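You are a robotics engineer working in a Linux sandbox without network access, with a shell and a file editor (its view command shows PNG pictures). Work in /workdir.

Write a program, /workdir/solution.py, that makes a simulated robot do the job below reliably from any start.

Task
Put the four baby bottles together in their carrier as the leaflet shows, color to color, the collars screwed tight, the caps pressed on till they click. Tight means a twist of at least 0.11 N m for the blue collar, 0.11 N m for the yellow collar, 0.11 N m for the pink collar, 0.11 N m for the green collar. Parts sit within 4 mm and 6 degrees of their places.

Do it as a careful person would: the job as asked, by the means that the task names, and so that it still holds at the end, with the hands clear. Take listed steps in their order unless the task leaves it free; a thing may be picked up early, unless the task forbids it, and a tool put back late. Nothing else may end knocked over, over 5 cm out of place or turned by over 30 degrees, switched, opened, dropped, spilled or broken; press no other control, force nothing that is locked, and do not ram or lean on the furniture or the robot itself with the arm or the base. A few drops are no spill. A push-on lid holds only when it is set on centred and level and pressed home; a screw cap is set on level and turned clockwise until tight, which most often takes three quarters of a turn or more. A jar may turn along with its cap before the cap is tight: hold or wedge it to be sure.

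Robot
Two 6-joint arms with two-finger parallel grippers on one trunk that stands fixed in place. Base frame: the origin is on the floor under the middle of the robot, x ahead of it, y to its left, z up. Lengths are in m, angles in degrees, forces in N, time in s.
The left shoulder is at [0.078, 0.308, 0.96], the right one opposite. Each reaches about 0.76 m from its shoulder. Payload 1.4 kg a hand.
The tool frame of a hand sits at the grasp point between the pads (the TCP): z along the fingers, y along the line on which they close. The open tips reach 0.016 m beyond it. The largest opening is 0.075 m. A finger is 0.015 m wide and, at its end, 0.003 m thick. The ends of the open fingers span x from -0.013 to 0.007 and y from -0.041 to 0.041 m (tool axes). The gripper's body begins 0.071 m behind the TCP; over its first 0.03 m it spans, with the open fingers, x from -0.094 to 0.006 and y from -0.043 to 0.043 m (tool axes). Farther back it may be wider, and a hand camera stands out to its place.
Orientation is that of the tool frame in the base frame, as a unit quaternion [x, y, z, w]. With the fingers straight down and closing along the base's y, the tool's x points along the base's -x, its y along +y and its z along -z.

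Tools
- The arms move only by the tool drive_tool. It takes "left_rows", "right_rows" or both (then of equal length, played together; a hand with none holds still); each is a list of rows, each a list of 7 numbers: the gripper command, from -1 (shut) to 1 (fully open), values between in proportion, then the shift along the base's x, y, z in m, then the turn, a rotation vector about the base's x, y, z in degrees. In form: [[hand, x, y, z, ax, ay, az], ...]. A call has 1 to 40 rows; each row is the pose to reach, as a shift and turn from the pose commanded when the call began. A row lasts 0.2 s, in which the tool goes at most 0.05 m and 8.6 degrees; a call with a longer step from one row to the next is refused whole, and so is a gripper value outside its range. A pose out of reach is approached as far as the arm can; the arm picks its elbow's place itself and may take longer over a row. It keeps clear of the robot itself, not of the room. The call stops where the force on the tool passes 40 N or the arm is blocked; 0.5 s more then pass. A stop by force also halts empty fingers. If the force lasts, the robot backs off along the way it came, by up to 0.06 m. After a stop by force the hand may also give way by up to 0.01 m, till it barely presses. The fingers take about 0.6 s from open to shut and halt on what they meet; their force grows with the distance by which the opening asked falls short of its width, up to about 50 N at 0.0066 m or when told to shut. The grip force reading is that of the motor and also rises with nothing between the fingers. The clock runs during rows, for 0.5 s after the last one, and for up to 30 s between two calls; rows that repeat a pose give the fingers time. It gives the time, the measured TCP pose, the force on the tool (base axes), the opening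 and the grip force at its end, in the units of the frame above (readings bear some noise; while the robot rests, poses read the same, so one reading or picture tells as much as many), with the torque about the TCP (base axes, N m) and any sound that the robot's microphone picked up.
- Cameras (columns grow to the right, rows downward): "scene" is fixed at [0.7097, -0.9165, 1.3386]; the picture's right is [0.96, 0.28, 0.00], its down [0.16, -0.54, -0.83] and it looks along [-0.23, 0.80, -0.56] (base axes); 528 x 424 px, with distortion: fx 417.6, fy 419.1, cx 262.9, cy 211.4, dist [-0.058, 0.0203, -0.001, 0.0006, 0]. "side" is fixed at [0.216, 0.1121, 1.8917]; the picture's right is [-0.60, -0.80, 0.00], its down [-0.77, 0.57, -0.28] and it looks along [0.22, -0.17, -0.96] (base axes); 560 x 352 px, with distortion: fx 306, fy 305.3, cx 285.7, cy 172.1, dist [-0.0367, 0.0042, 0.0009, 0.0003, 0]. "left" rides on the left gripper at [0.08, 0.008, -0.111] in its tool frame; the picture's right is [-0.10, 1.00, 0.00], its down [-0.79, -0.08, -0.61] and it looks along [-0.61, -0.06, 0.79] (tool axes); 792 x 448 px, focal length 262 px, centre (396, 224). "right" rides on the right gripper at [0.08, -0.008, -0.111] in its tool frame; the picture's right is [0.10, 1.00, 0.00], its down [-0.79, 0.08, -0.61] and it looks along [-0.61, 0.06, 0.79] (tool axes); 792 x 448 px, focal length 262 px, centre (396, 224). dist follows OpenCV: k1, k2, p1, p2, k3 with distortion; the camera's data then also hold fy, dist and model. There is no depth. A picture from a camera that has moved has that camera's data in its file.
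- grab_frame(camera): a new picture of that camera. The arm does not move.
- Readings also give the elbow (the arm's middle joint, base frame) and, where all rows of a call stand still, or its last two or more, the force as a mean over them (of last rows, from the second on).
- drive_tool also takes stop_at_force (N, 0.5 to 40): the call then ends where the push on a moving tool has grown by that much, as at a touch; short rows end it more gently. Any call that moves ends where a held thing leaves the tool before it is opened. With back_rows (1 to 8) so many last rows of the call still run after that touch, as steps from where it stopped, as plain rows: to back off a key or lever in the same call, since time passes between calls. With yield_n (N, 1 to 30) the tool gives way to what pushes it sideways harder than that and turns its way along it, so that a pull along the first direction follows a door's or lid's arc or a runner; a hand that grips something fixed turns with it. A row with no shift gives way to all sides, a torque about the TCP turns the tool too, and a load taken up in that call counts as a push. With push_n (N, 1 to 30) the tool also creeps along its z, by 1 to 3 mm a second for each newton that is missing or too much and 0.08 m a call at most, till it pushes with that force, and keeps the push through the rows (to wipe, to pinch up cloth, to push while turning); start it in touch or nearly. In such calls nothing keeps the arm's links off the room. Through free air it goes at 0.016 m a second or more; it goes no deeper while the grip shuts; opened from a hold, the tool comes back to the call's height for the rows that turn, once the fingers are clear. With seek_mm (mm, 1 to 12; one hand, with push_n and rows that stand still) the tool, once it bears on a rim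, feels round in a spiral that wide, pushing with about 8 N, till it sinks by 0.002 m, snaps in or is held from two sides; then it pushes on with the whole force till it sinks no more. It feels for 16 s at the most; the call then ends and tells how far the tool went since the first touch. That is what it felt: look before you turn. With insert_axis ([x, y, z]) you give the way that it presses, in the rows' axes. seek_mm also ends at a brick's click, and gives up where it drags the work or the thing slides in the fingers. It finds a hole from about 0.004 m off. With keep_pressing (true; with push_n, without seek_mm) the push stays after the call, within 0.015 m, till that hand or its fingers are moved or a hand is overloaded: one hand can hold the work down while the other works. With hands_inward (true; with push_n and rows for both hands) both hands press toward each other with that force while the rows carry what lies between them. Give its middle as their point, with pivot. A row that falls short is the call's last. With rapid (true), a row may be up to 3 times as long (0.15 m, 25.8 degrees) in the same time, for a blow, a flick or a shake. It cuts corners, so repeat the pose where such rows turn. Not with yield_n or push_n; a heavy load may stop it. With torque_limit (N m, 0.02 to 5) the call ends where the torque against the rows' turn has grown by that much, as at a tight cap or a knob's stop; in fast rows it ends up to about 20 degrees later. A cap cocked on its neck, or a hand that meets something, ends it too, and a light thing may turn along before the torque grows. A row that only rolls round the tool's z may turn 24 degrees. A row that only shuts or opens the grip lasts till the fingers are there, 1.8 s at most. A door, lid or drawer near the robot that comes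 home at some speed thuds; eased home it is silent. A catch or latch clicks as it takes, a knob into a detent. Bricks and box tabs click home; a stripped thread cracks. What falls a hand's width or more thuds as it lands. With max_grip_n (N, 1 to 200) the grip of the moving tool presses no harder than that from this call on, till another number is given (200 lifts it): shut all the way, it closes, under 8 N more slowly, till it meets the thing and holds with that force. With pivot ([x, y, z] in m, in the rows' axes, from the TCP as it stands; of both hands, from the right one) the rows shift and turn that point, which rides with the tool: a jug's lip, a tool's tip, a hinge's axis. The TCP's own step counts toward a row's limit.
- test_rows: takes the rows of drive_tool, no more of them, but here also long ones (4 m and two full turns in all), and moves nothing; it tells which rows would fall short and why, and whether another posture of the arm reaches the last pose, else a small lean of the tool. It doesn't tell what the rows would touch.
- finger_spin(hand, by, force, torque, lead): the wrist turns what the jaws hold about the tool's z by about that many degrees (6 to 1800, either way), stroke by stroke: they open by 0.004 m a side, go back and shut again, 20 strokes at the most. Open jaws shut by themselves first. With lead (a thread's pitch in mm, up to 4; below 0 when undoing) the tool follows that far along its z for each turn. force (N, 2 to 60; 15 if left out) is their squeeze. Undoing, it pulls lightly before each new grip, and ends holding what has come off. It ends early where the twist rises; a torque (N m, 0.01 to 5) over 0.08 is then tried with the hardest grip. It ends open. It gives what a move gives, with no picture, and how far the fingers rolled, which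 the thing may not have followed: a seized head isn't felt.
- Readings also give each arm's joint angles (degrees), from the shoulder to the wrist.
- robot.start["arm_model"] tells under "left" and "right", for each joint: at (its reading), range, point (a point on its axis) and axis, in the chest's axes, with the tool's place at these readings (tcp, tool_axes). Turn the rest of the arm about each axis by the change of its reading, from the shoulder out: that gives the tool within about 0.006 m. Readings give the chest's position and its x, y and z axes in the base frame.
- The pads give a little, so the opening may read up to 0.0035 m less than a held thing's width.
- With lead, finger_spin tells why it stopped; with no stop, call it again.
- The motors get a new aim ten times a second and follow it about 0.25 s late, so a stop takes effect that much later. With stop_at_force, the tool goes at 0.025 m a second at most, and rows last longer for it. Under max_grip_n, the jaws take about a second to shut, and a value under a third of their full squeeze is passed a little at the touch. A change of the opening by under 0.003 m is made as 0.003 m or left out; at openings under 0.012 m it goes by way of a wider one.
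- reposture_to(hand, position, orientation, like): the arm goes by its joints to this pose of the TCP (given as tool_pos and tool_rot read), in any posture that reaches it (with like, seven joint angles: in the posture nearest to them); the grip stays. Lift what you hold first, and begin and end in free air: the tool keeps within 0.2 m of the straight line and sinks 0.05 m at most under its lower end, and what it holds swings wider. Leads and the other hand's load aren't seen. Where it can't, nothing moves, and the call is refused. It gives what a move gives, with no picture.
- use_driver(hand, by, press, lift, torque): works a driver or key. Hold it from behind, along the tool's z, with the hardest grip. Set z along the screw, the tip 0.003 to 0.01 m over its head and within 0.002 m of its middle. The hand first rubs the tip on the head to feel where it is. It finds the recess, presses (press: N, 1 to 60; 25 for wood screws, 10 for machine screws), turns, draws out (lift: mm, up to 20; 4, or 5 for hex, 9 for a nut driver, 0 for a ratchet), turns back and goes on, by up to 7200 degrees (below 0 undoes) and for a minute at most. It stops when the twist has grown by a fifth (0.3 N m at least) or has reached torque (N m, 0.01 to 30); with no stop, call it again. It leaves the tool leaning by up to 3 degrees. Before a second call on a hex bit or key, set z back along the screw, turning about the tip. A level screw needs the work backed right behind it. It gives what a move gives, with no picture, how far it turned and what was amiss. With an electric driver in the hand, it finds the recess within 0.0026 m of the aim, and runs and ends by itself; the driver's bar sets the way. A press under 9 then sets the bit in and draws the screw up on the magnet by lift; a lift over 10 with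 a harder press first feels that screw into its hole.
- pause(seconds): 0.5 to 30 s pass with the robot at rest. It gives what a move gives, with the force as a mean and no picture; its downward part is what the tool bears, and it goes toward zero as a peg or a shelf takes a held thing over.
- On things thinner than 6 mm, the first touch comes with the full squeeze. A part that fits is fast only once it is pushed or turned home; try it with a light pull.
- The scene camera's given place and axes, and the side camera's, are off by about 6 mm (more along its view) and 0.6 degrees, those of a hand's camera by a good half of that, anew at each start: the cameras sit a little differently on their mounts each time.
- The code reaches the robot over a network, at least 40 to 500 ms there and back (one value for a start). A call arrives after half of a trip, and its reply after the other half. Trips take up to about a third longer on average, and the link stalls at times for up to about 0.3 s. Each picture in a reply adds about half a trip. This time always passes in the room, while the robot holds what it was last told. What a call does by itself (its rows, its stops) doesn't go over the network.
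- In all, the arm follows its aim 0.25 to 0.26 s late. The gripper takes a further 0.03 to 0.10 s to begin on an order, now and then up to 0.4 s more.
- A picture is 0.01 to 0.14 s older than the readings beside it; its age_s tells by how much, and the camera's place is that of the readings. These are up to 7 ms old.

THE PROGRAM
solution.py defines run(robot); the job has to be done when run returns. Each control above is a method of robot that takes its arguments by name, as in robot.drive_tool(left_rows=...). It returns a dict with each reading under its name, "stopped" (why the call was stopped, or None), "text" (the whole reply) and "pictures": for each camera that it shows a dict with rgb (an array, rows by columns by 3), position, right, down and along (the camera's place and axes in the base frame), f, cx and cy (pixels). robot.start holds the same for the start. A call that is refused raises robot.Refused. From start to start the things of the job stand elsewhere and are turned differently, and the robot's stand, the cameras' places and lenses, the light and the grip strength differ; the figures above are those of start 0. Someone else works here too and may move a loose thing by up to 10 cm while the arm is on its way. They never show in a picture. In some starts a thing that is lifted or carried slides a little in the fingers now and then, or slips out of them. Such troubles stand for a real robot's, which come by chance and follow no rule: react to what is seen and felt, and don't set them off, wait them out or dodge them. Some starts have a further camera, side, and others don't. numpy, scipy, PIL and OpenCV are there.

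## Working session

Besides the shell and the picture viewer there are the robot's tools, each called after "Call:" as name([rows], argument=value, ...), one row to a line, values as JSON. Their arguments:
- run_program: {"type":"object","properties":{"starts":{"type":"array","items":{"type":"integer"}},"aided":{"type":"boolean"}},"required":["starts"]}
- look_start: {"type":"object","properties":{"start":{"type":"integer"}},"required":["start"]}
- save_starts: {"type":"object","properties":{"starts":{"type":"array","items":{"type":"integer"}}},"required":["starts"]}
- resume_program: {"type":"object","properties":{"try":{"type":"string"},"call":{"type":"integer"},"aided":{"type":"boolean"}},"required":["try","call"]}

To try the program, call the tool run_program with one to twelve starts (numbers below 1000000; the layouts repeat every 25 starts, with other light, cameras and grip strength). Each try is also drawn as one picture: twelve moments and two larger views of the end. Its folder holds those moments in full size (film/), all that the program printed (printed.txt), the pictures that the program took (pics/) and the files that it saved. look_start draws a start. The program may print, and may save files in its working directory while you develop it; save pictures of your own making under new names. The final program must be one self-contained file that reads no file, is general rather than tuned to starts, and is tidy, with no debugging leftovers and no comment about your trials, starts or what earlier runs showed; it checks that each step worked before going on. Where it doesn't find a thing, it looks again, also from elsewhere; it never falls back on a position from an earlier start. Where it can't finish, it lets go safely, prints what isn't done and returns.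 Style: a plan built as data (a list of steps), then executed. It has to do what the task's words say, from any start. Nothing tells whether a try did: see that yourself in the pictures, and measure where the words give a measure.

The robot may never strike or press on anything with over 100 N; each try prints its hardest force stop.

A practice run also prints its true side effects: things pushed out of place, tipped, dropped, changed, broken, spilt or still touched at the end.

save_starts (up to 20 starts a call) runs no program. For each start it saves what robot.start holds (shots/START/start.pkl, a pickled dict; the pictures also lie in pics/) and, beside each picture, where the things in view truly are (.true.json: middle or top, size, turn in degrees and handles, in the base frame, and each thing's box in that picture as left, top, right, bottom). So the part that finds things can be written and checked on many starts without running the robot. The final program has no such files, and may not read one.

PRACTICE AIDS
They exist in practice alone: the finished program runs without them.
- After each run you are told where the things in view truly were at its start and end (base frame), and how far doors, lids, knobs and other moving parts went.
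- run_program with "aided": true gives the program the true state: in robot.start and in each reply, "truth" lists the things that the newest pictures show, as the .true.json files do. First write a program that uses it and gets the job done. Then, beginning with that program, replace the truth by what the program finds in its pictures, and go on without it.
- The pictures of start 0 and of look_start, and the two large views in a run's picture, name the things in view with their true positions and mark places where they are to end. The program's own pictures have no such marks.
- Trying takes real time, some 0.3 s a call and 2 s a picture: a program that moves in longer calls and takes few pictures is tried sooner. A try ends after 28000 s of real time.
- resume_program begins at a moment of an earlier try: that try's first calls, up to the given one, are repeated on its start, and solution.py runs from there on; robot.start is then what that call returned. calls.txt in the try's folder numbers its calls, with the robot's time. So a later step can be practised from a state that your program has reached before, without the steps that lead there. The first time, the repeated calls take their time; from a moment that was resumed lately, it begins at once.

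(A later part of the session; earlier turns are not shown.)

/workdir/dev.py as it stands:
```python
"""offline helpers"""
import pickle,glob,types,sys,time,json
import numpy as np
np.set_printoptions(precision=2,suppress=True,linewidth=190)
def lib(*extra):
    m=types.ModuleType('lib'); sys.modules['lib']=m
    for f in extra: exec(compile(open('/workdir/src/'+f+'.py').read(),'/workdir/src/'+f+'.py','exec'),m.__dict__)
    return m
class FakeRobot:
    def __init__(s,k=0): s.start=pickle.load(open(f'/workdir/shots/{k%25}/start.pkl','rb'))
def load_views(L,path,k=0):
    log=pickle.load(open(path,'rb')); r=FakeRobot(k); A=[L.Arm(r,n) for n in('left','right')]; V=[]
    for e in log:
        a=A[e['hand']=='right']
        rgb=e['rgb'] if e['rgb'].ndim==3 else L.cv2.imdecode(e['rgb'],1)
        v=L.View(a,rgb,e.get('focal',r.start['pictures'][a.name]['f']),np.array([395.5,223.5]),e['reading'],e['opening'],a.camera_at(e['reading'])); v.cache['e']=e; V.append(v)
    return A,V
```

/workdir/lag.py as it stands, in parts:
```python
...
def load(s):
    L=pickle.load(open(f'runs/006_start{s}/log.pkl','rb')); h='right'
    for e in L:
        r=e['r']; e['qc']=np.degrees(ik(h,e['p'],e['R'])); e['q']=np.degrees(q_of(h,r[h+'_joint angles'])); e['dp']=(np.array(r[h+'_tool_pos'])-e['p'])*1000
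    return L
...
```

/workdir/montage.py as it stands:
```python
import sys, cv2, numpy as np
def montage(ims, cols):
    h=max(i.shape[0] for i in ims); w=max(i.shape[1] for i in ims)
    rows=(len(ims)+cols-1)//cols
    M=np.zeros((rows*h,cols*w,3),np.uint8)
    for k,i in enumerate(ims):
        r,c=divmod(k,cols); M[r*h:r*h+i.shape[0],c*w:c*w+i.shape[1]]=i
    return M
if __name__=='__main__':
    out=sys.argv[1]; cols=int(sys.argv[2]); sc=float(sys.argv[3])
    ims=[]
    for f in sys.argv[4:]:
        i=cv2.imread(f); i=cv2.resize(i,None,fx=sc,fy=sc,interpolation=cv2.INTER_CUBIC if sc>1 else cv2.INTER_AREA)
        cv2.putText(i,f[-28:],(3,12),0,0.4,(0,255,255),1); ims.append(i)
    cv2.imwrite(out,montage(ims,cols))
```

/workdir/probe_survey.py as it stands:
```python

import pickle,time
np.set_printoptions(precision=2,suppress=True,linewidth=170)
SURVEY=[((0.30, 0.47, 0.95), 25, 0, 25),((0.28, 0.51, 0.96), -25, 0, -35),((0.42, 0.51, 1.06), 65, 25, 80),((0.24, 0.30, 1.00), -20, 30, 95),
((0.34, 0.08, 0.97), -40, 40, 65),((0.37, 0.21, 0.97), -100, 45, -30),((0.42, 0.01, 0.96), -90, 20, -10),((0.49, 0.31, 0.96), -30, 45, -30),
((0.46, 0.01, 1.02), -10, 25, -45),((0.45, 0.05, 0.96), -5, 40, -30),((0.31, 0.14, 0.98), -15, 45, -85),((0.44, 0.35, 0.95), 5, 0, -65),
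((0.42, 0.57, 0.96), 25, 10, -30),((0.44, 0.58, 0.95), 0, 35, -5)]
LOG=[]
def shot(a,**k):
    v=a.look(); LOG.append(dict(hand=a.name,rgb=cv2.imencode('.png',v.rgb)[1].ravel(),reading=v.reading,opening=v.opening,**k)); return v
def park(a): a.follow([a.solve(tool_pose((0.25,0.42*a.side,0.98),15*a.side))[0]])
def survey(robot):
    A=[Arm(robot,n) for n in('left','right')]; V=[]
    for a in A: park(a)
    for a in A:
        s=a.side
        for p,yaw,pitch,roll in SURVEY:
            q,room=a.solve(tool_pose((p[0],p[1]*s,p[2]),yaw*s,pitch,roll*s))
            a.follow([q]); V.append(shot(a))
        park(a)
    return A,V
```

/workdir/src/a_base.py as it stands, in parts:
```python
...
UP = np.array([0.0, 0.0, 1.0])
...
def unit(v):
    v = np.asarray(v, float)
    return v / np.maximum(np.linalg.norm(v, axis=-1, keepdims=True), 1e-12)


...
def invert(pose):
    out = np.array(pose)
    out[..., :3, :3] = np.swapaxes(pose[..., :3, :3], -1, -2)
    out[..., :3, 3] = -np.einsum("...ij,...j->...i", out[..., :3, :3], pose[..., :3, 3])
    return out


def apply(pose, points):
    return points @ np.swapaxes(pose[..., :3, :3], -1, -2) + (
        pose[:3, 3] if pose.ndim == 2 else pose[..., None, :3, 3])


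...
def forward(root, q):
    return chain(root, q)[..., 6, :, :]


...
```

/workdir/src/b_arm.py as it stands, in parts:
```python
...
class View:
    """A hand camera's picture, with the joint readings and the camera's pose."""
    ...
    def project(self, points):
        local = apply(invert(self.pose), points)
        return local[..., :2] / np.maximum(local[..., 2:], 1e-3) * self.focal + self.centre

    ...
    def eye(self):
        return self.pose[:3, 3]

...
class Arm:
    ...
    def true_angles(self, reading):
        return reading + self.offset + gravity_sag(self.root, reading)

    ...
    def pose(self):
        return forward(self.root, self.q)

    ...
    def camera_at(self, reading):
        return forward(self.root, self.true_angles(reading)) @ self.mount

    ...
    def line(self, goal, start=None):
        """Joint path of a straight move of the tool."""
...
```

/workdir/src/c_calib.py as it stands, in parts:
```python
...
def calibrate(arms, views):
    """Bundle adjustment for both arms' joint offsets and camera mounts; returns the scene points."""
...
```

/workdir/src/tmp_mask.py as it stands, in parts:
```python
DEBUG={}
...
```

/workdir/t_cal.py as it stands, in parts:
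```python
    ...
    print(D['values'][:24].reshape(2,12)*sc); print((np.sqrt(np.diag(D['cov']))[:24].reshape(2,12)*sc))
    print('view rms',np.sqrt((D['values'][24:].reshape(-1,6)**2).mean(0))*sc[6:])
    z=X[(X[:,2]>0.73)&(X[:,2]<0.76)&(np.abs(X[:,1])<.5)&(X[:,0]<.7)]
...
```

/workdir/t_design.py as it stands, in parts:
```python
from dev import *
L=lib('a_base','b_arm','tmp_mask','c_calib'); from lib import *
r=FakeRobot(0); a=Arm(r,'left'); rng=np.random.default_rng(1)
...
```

Call:
run_program(starts=[16,21], aided=true)

```text
start 16: the program ran to its end; ended at 377 s after 174 calls; force stops 0; side effects: none; picture: runs/011_start16/film.png
truly, at the start (base frame, m): bottle carrier middle [0.401, 0.071, 0.758], turned 2.0 degrees; blue baby bottle middle [0.302, 0.534, 0.766], turned 178.0 degrees; vent tube middle [0.258, 0.302, 0.756], turned 30.0 degrees; bottle nipple middle [0.331, -0.251, 0.77], turned 81.0 degrees; yellow baby bottle middle [0.52, 0.315, 0.808], turned -95.0 degrees; vent tube middle [0.377, 0.24, 0.806], turned 90.0 degrees; bottle nipple middle [0.254, -0.234, 0.766], turned 93.0 degrees; pink baby bottle middle [0.46, 0.397, 0.808], turned -80.0 degrees; vent tube middle [0.435, 0.216, 0.756], turned -5.0 degrees; bottle nipple middle [0.466, -0.23, 0.77], turned 91.0 degrees; green baby bottle middle [0.402, 0.308, 0.808], turned -141.0 degrees; vent tube middle [0.514, 0.213, 0.761], turned 75.0 degrees; bottle nipple middle [0.564, -0.098, 0.761], turned 125.0 degrees; blue collar middle [0.474, -0.326, 0.758], turned 3.0 degrees; blue bottle cap middle [0.407, -0.391, 0.774], turned 104.0 degrees; yellow collar middle [0.26, -0.334, 0.756], turned 145.0 degrees
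truly, at the end (base frame, m): bottle carrier middle [0.401, 0.071, 0.758], turned 2.0 degrees; blue baby bottle middle [0.302, 0.534, 0.766], turned 178.0 degrees; vent tube middle [0.258, 0.302, 0.756], turned 30.0 degrees; bottle nipple middle [0.406, -0.221, 0.77], turned 82.0 degrees; yellow baby bottle middle [0.52, 0.315, 0.808], turned -95.0 degrees; vent tube middle [0.377, 0.24, 0.806], turned 90.0 degrees; bottle nipple middle [0.254, -0.234, 0.766], turned 93.0 degrees; pink baby bottle middle [0.46, 0.397, 0.808], turned -80.0 degrees; vent tube middle [0.435, 0.216, 0.756], turned -5.0 degrees; bottle nipple middle [0.466, -0.23, 0.77], turned 91.0 degrees; green baby bottle middle [0.402, 0.308, 0.808], turned -141.0 degrees; vent tube middle [0.514, 0.213, 0.761], turned 75.0 degrees; bottle nipple middle [0.564, -0.098, 0.761], turned 125.0 degrees; blue collar middle [0.474, -0.326, 0.758], turned 3.0 degrees; blue bottle cap middle [0.407, -0.391, 0.774], turned 104.0 degrees; yellow collar middle [0.26, -0.334, 0.756], turned 145.0 degrees
1069 [array([ 0.05,  0.49, -0.43, -0.35, -1.91, -1.79]), array([ 0.18,  0.64, -0.63, -1.68, -0.9 , -0.98])]
cands 82
cands 91

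start 21: the program ran to its end; ended at 352 s after 176 calls; force stops 0; side effects: none; picture: runs/011_start21/film.png
truly, at the start (base frame, m): bottle carrier middle [0.483, 0.037, 0.758], turned -7.0 degrees; blue baby bottle middle [0.394, 0.332, 0.808], turned 114.0 degrees; vent tube middle [0.296, 0.183, 0.752], turned -76.0 degrees; bottle nipple middle [0.312, -0.189, 0.77], turned -94.0 degrees; yellow baby bottle middle [0.607, 0.366, 0.808], turned 8.0 degrees; vent tube middle [0.317, 0.37, 0.756], turned -47.0 degrees; bottle nipple middle [0.375, -0.189, 0.77], turned -31.0 degrees; pink baby bottle middle [0.478, 0.578, 0.767], turned -180.0 degrees; vent tube middle [0.388, 0.408, 0.761], turned -126.0 degrees; bottle nipple middle [0.463, -0.175, 0.77], turned -79.0 degrees; green baby bottle middle [0.51, 0.364, 0.808], turned 6.0 degrees; vent tube middle [0.534, 0.26, 0.756], turned 3.0 degrees; bottle nipple middle [0.62, -0.093, 0.761], turned 42.0 degrees; blue collar middle [0.494, -0.277, 0.758], turned 94.0 degrees; blue bottle cap middle [0.42, -0.364, 0.774], turned 94.0 degrees; yellow collar middle [0.334, -0.288, 0.758], turned 94.0 degrees
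truly, at the end (base frame, m): bottle carrier middle [0.483, 0.037, 0.758], turned -7.0 degrees; blue baby bottle middle [0.394, 0.332, 0.808], turned 114.0 degrees; vent tube middle [0.296, 0.183, 0.752], turned -76.0 degrees; bottle nipple middle [0.312, -0.189, 0.77], turned -94.0 degrees; yellow baby bottle middle [0.607, 0.366, 0.808], turned 8.0 degrees; vent tube middle [0.317, 0.37, 0.756], turned -47.0 degrees; bottle nipple middle [0.359, -0.234, 0.77], turned -37.0 degrees; pink baby bottle middle [0.478, 0.578, 0.767], turned -180.0 degrees; vent tube middle [0.388, 0.408, 0.761], turned -126.0 degrees; bottle nipple middle [0.463, -0.175, 0.77], turned -79.0 degrees; green baby bottle middle [0.51, 0.364, 0.808], turned 6.0 degrees; vent tube middle [0.534, 0.26, 0.756], turned 3.0 degrees; bottle nipple middle [0.62, -0.093, 0.761], turned 42.0 degrees; blue collar middle [0.494, -0.277, 0.758], turned 94.0 degrees; blue bottle cap middle [0.42, -0.364, 0.774], turned 94.0 degrees; yellow collar middle [0.334, -0.288, 0.758], turned 94.0 degrees
958 [array([-3.23,  0.09, -0.16, -7.27,  0.49, -0.34]), array([-3.04,  0.39,  0.18,  0.91,  2.02,  0.93])]
cands 107
cands 91
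```

```bash
cd /workdir
cat >> dev.py <<'EOF'
def calibrated(L,run,k,n=28):
    import os
    A,V=load_views(L,f'runs/{run}/log.pkl',k); f=f'runs/{run}/cal.pkl'
    if not os.path.exists(f):
        X=L.calibrate(A,V[:n]); pickle.dump(([(a.offset,a.mount) for a in A],[v.pose for v in V[:n]],X,dict(L.DEBUG)),open(f,'wb'))
    c,P,X,D=pickle.load(open(f,'rb')); L.DEBUG.update(D)
    for a,(o,m) in zip(A,c): a.offset,a.mount=o,m
    for i,v in enumerate(V): v.pose=P[i] if i<n else v.arm.camera_at(v.reading)
    return A,V,X
def crop(v,c,half,zoom=4):
    import cv2
    u=v.project(np.array([c]))[0]; r=int(half*v.focal/((c-v.eye)@v.pose[:3,2]))
    o=u-r; M=np.array([[zoom,0,-o[0]*zoom],[0,zoom,-o[1]*zoom]])
    return M,2*r*zoom
EOF
cat > t1.py <<'EOF'
from dev import *
L=lib('a_base','b_arm','tmp_mask','c_calib'); from lib import *
from montage import montage
for p,k in(('011_start16',16),('011_start21',21)):
    t=time.time(); A,V,X=calibrated(L,p,k); D=L.DEBUG
    print(p,time.time()-t,len(X),np.median(D['size']),np.bincount(D['seen_in'][D['size']<1.5]))
    sc=np.r_[[1/L.DEG]*6,[1e3]*3,[1/L.DEG]*3]
    print(D['values'][:24].reshape(2,12)*sc); print((np.sqrt(np.diag(D['cov']))[:24].reshape(2,12)*sc))
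    print('view rms',np.sqrt((D['values'][24:].reshape(-1,6)**2).mean(0))*sc[6:])
    z=X[(X[:,2]>0.73)&(X[:,2]<0.76)&(np.abs(X[:,1])<.5)&(X[:,0]<.7)]
    print(np.histogram(z[:,2],np.arange(.7355,.76,.001))[0])
    print([(i,v.cache['e'].get('tag')) for i,v in enumerate(V) if i>27])
    if k==16:
        cv2.imwrite('tmp/a.png',montage([cv2.resize(cv2.rotate(np.uint8(255*(v.rgb[...,::-1]/255)**.6),cv2.ROTATE_180),None,fx=.66,fy=.66,interpolation=cv2.INTER_AREA) for v in V if v.cache['e'].get('tag')=='other'],3))
    ims=[]
    for i,v in enumerate(V):
        if 'c' in v.cache['e']:
            tag=v.cache['e']['tag']; c=v.cache['e']['c']; w=View(v.arm,None,1,0,0,0); z=unit(c-v.eye); x=unit(np.cross(z,UP)); R=np.array([x,np.cross(z,x),z]).T
            half=.08 if tag in('green baby','vent','carrier') else .04; f=160/half*np.linalg.norm(c-v.eye)
            H=np.array([[v.focal,0,v.centre[0]],[0,v.focal,v.centre[1]],[0,0,1]])@v.pose[:3,:3].T@R@np.linalg.inv([[f,0,160],[0,f,160],[0,0,1]])
            im=cv2.warpPerspective(v.rgb[...,::-1],H,(320,320),flags=cv2.INTER_CUBIC|cv2.WARP_INVERSE_MAP); cv2.putText(im,str(i),(3,14),0,.5,(0,0,255),1); ims.append(im)
    cv2.imwrite(f'tmp/c{k}.png',montage(ims,5))
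EOF
OMP_NUM_THREADS=1 python t1.py
```

```text
011_start16 14.19575309753418 1069 0.32710874804037454 [296 267 399 325 228 243 228 280 420 434 378  11  17 340 226 219 369 296 269 230 239 242 307 334 407  32 126 299]
[[ 0.05  0.49 -0.43 -0.35 -1.91 -1.79 -0.07 -2.21  2.43  0.16  0.28  0.21]
 [ 0.18  0.64 -0.63 -1.68 -0.9  -0.98 -2.51 -0.75  0.35  0.34  0.25  0.25]]
[[0.06 0.08 0.14 0.13 0.05 0.38 0.85 0.32 0.31 0.04 0.23 0.3 ]
 [0.06 0.08 0.14 0.13 0.05 0.38 0.85 0.32 0.32 0.04 0.23 0.3 ]]
view rms [0.34 0.38 0.36 0.07 0.13 0.11]
[1 1 0 4 3 4 0 1 0 0 0 1 0 0 1 1 1 0 0 1 0 1 0 2]
[(28, 'own'), (29, 'own'), (30, 'own'), (31, 'own'), (32, 'own'), (33, 'own'), (34, 'own'), (35, 'own'), (36, 'own'), (37, 'own'), (38, 'other'), (39, 'other'), (40, 'other'), (41, 'other'), (42, 'other'), (43, 'other'), (44, 'other'), (45, 'other'), (46, 'other'), (47, 'other'), (48, 'other'), (49, 'other'), (50, 'nipple'), (51, 'nipple'), (52, 'nipple'), (53, 'nipple'), (54, 'yellow collar'), (55, 'yellow collar'), (56, 'yellow collar'), (57, 'yellow collar'), (58, 'blue bottle cap'), (59, 'blue bottle cap'), (60, 'blue bottle cap'), (61, 'blue bottle cap'), (62, 'carrier'), (63, 'carrier'), (64, 'carrier'), (65, 'carrier'), (66, 'green baby'), (67, 'green baby'), (68, 'green baby'), (69, 'green baby'), (70, 'green baby'), (71, 'vent'), (72, 'vent'), (73, 'vent'), (74, 'vent')]
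011_start21 12.591995477676392 958 0.34339404466382617 [203 220 282 203  81 199 130 266 315 383 303  53  19 268 251 193 316 296 343 180 273 265 409 421 362  39 120 286]
[[-3.23  0.09 -0.16 -7.27  0.49 -0.34  0.09 -1.35 -1.3  -0.13  0.37  0.31]
 [-3.04  0.39  0.18  0.91  2.02  0.93 -1.    2.15  0.22  0.38 -0.01  0.02]]
[[0.06 0.09 0.16 0.14 0.05 0.38 0.87 0.37 0.34 0.04 0.24 0.3 ]
 [0.06 0.08 0.14 0.13 0.05 0.38 0.84 0.3  0.33 0.04 0.23 0.3 ]]
view rms [0.4  0.38 0.41 0.14 0.15 0.15]
[1 1 2 0 1 1 2 1 0 1 0 1 2 0 3 2 1 0 2 4 1 2 1 5]
[(28, 'own'), (29, 'own'), (30, 'own'), (31, 'own'), (32, 'own'), (33, 'own'), (34, 'own'), (35, 'own'), (36, 'own'), (37, 'own'), (38, 'other'), (39, 'other'), (40, 'other'), (41, 'other'), (42, 'other'), (43, 'other'), (44, 'other'), (45, 'other'), (46, 'other'), (47, 'other'), (48, 'other'), (49, 'other'), (50, 'nipple'), (51, 'nipple'), (52, 'nipple'), (53, 'nipple'), (54, 'yellow collar'), (55, 'yellow collar'), (56, 'yellow collar'), (57, 'yellow collar'), (58, 'blue bottle cap'), (59, 'blue bottle cap'), (60, 'blue bottle cap'), (61, 'blue bottle cap'), (62, 'carrier'), (63, 'carrier'), (64, 'carrier'), (65, 'carrier'), (66, 'green baby'), (67, 'green baby'), (68, 'green baby'), (69, 'green baby'), (70, 'green baby'), (71, 'vent'), (72, 'vent'), (73, 'vent'), (74, 'vent')]
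```

View /workdir/tmp/a.png

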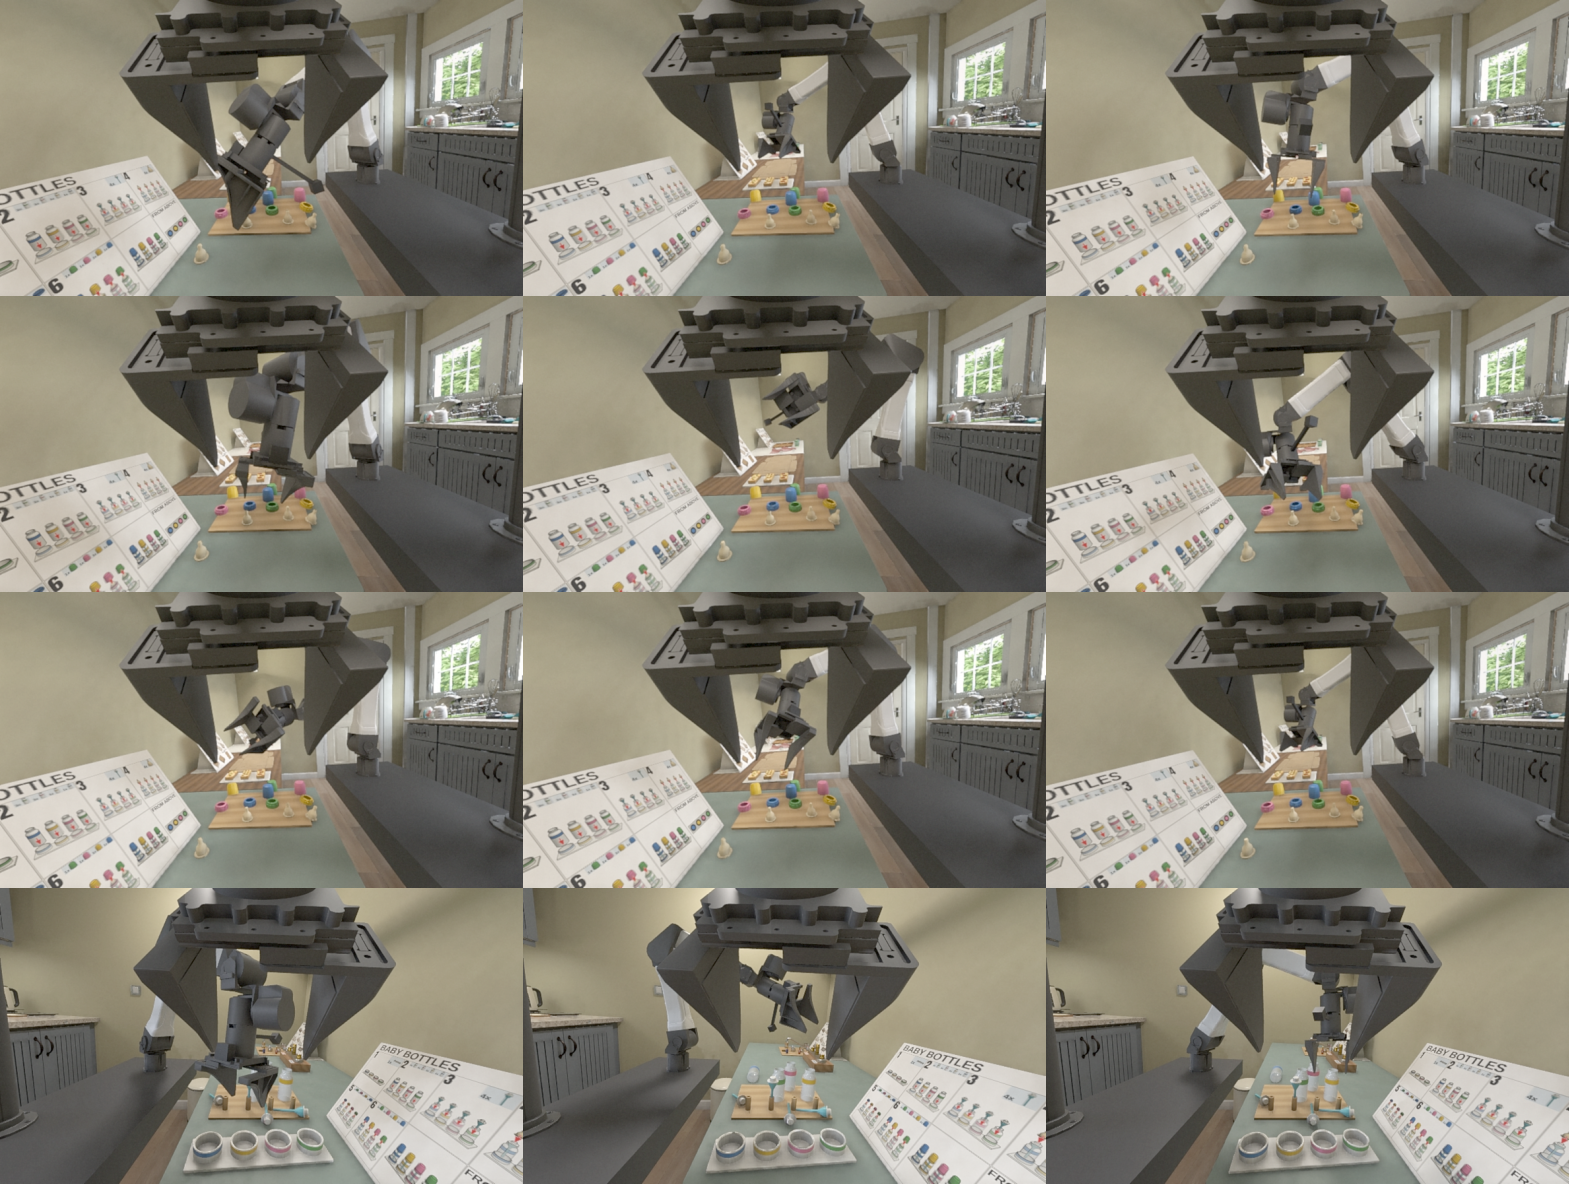

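View /workdir/tmp/c16.png

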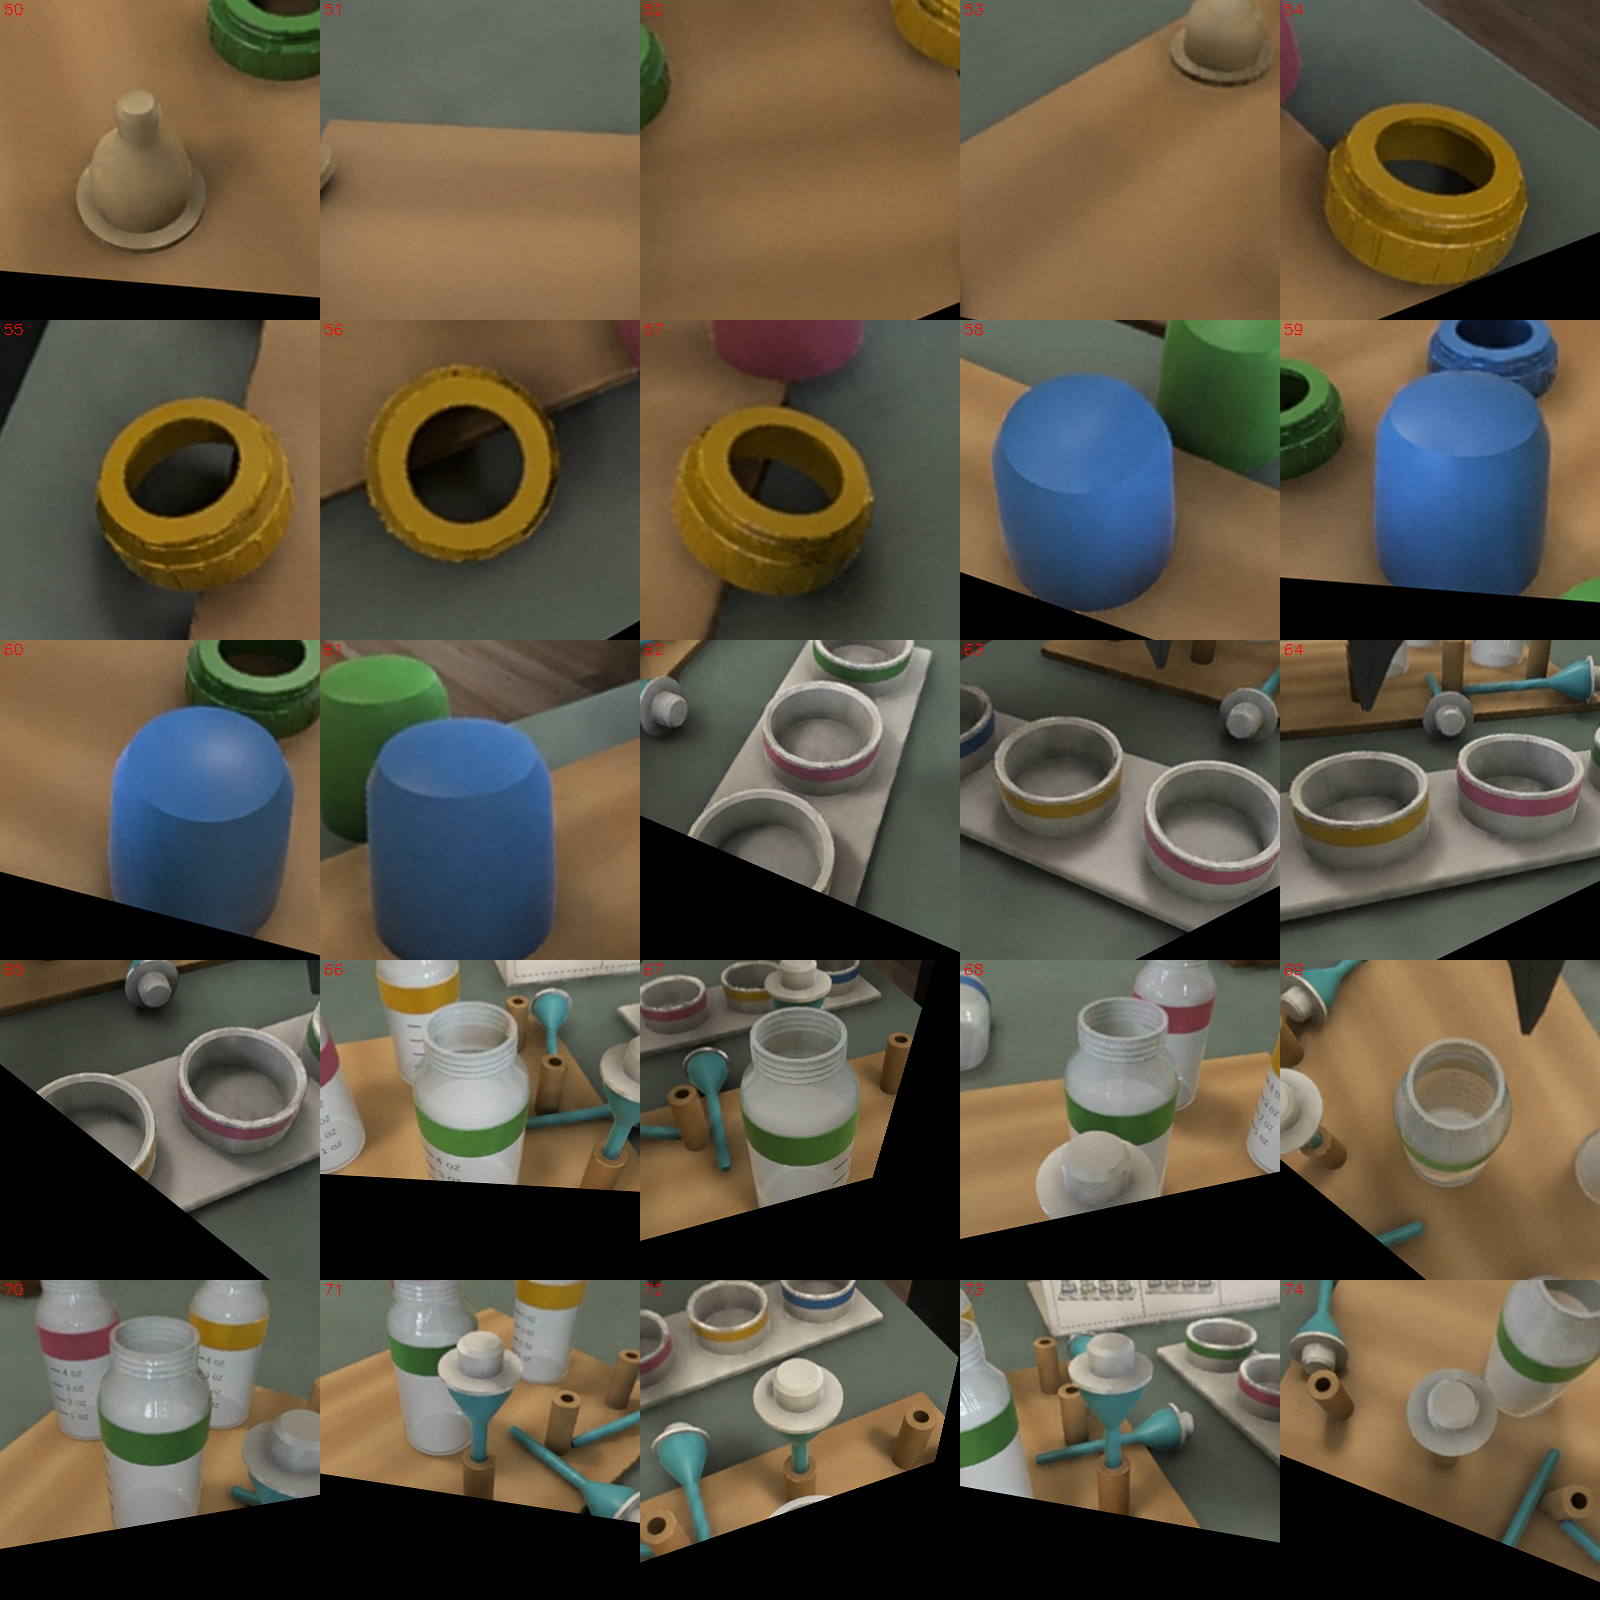

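```bash
cd /workdir && cat > t2.py <<'EOF'
from dev import *
L=lib('a_base','b_arm','tmp_mask','c_calib'); from lib import *
from montage import montage
def ortho(v,T,plane,val,lo,hi,s=3.0,step=20):
    ax=[i for i in range(3) if i!=plane]
    a,b=np.meshgrid(np.arange(lo[0],hi[0],1/s),np.arange(lo[1],hi[1],1/s)); P=np.zeros(a.shape+(3,)); P[...,ax[0]]=a; P[...,ax[1]]=b; P[...,plane]=val
    u=v.project(apply(T,P.reshape(-1,3)/1000)).reshape(a.shape+(2,)).astype(np.float32)
    im=cv2.remap(np.uint8(255*(v.rgb[...,::-1]/255)**.45),u,None,cv2.INTER_CUBIC); o=im.copy()
    for x in range(-300,300,step):
        cv2.line(o,(int((x-lo[0])*s),0),(int((x-lo[0])*s),9999),(0,255,255),1); cv2.line(o,(0,int((x-lo[1])*s)),(9999,int((x-lo[1])*s)),(0,255,255),1)
    im=cv2.addWeighted(im,.7,o,.3,0)
    for x in range(-300,300,step):
        cv2.putText(im,str(x),(int((x-lo[0])*s),10),0,.35,(0,0,255),1); cv2.putText(im,str(x),(0,int((x-lo[1])*s)),0,.35,(0,0,255),1)
    return im
if __name__=='__main__':
  for p,k in(('011_start16',16),('011_start21',21)):
    A,V,X=calibrated(L,p,k); ims=[]
    for i,v in enumerate(V):
        e=v.cache['e']
        if e.get('tag')=='other':
            o=A[v.arm.side>0]; T=forward(o.root,o.true_angles(e['other'])); print(k,i,(apply(invert(T),v.eye[None])[0]*1000).round())
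            if i==38 : ims.append(ortho(v,T,1,0,(-130,-260),(130,40)))
            if i==41 : ims.append(ortho(v,T,0,-44,(-130,-260),(130,40)))
    cv2.imwrite(f'tmp/g{k}.png',montage(ims,2))
EOF
OMP_NUM_THREADS=1 python t2.py
```

```text
16 38 [  1. 339. -84.]
16 39 [ 397. -299.  244.]
16 40 [374.   1. -74.]
16 41 [-351.  -52. -123.]
16 42 [-153.   98.  435.]
16 43 [289. 153. 154.]
16 44 [-354.  139.  267.]
16 45 [-367. -132.  183.]
16 46 [ 396. -305.  242.]
16 47 [-299.  203. -130.]
16 48 [-238. -432.  142.]
16 49 [433. -53. -66.]
21 38 [ 90. 521.  -1.]
21 39 [ 409. -308.  227.]
21 40 [377.  11. -77.]
21 41 [-353.  -55. -127.]
21 42 [-101.  132.  305.]
21 43 [277. 136. 162.]
21 44 [-63. 197. 223.]
21 45 [-374. -148.  169.]
21 46 [ 404. -308.  228.]
21 47 [-291.  207. -113.]
21 48 [  -6. -505. -192.]
21 49 [302. -23.  68.]
```

View /workdir/tmp/g16.png

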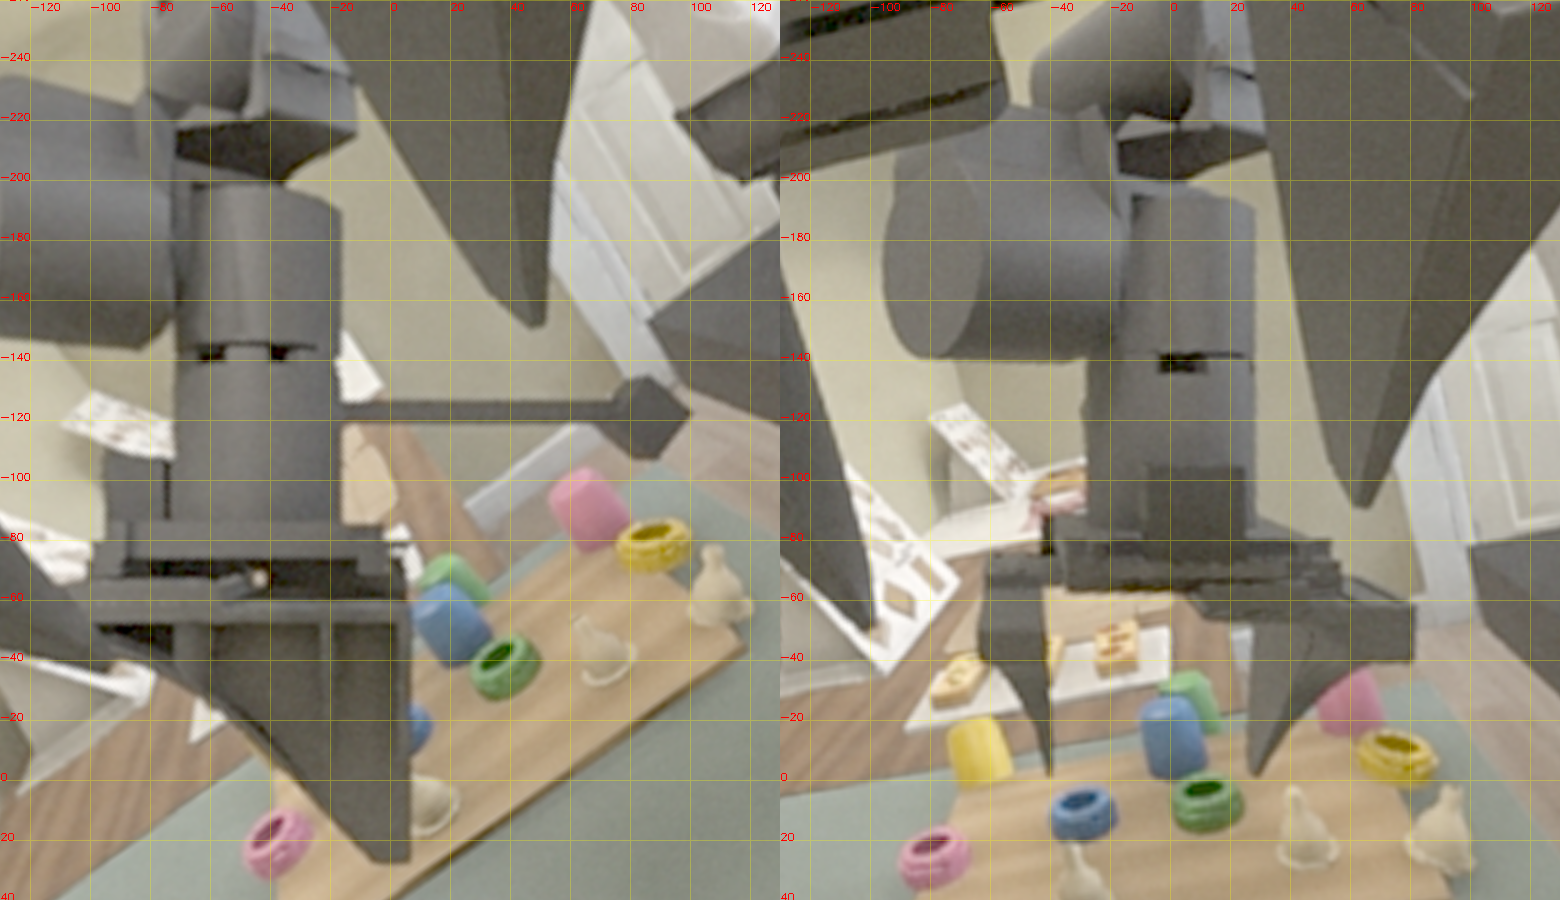

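```bash
cd /workdir && cat > t3.py <<'EOF'
from dev import *
L=lib('a_base','b_arm','tmp_mask','c_calib'); from lib import *
from montage import montage
A,V,X=calibrated(L,'011_start16',16); ims=[]
for i in (32,31,37,34):
    v=V[i]; print(i,v.opening)
    im=cv2.resize(np.uint8(255*(v.rgb[160:448,170:630,::-1]/255)**.45),None,fx=1.7,fy=1.7,interpolation=cv2.INTER_CUBIC); o=im.copy()
    for x in range(180,630,20):
        cv2.line(o,(int((x-170+.5)*1.7),0),(int((x-170+.5)*1.7),999),(0,255,255),1); cv2.line(o,(0,int((x-160+.5)*1.7)),(999,int((x-160+.5)*1.7)),(0,255,255),1)
    im=cv2.addWeighted(im,.8,o,.2,0)
    for x in range(180,630,20): cv2.putText(im,str(x),(int((x-170)*1.7),10),0,.35,(0,0,255),1); cv2.putText(im,str(x),(0,int((x-160)*1.7)),0,.35,(0,0,255),1)
    ims.append(im)
cv2.imwrite('tmp/a.png',montage(ims,2))
EOF
OMP_NUM_THREADS=1 python t3.py
```

```text
32 0.0749
31 0.0
37 0.0749
34 0.0378
```

View /workdir/tmp/a.png

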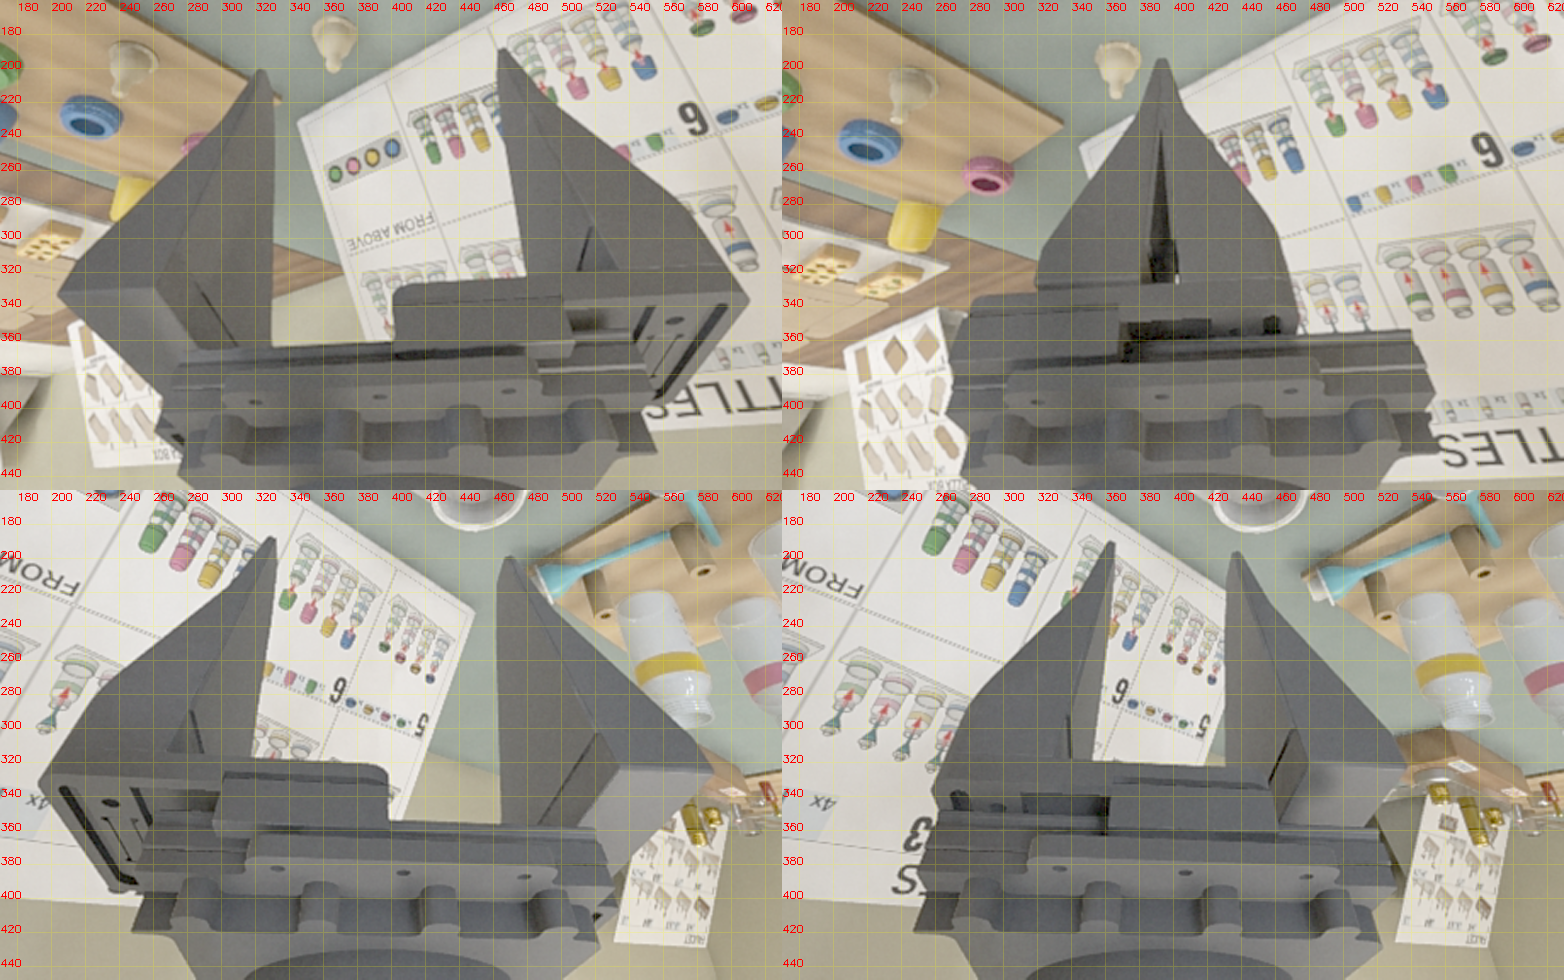

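```bash
cd /workdir && cat > body.py <<'EOF'
def run(robot):
    A,V=survey(robot)
    pickle.dump(LOG,open('log.pkl','wb'))
EOF
cat src/a_base.py src/b_arm.py probe_survey.py body.py > solution.py && python -c "import solution"
```

```text
(no output)
```

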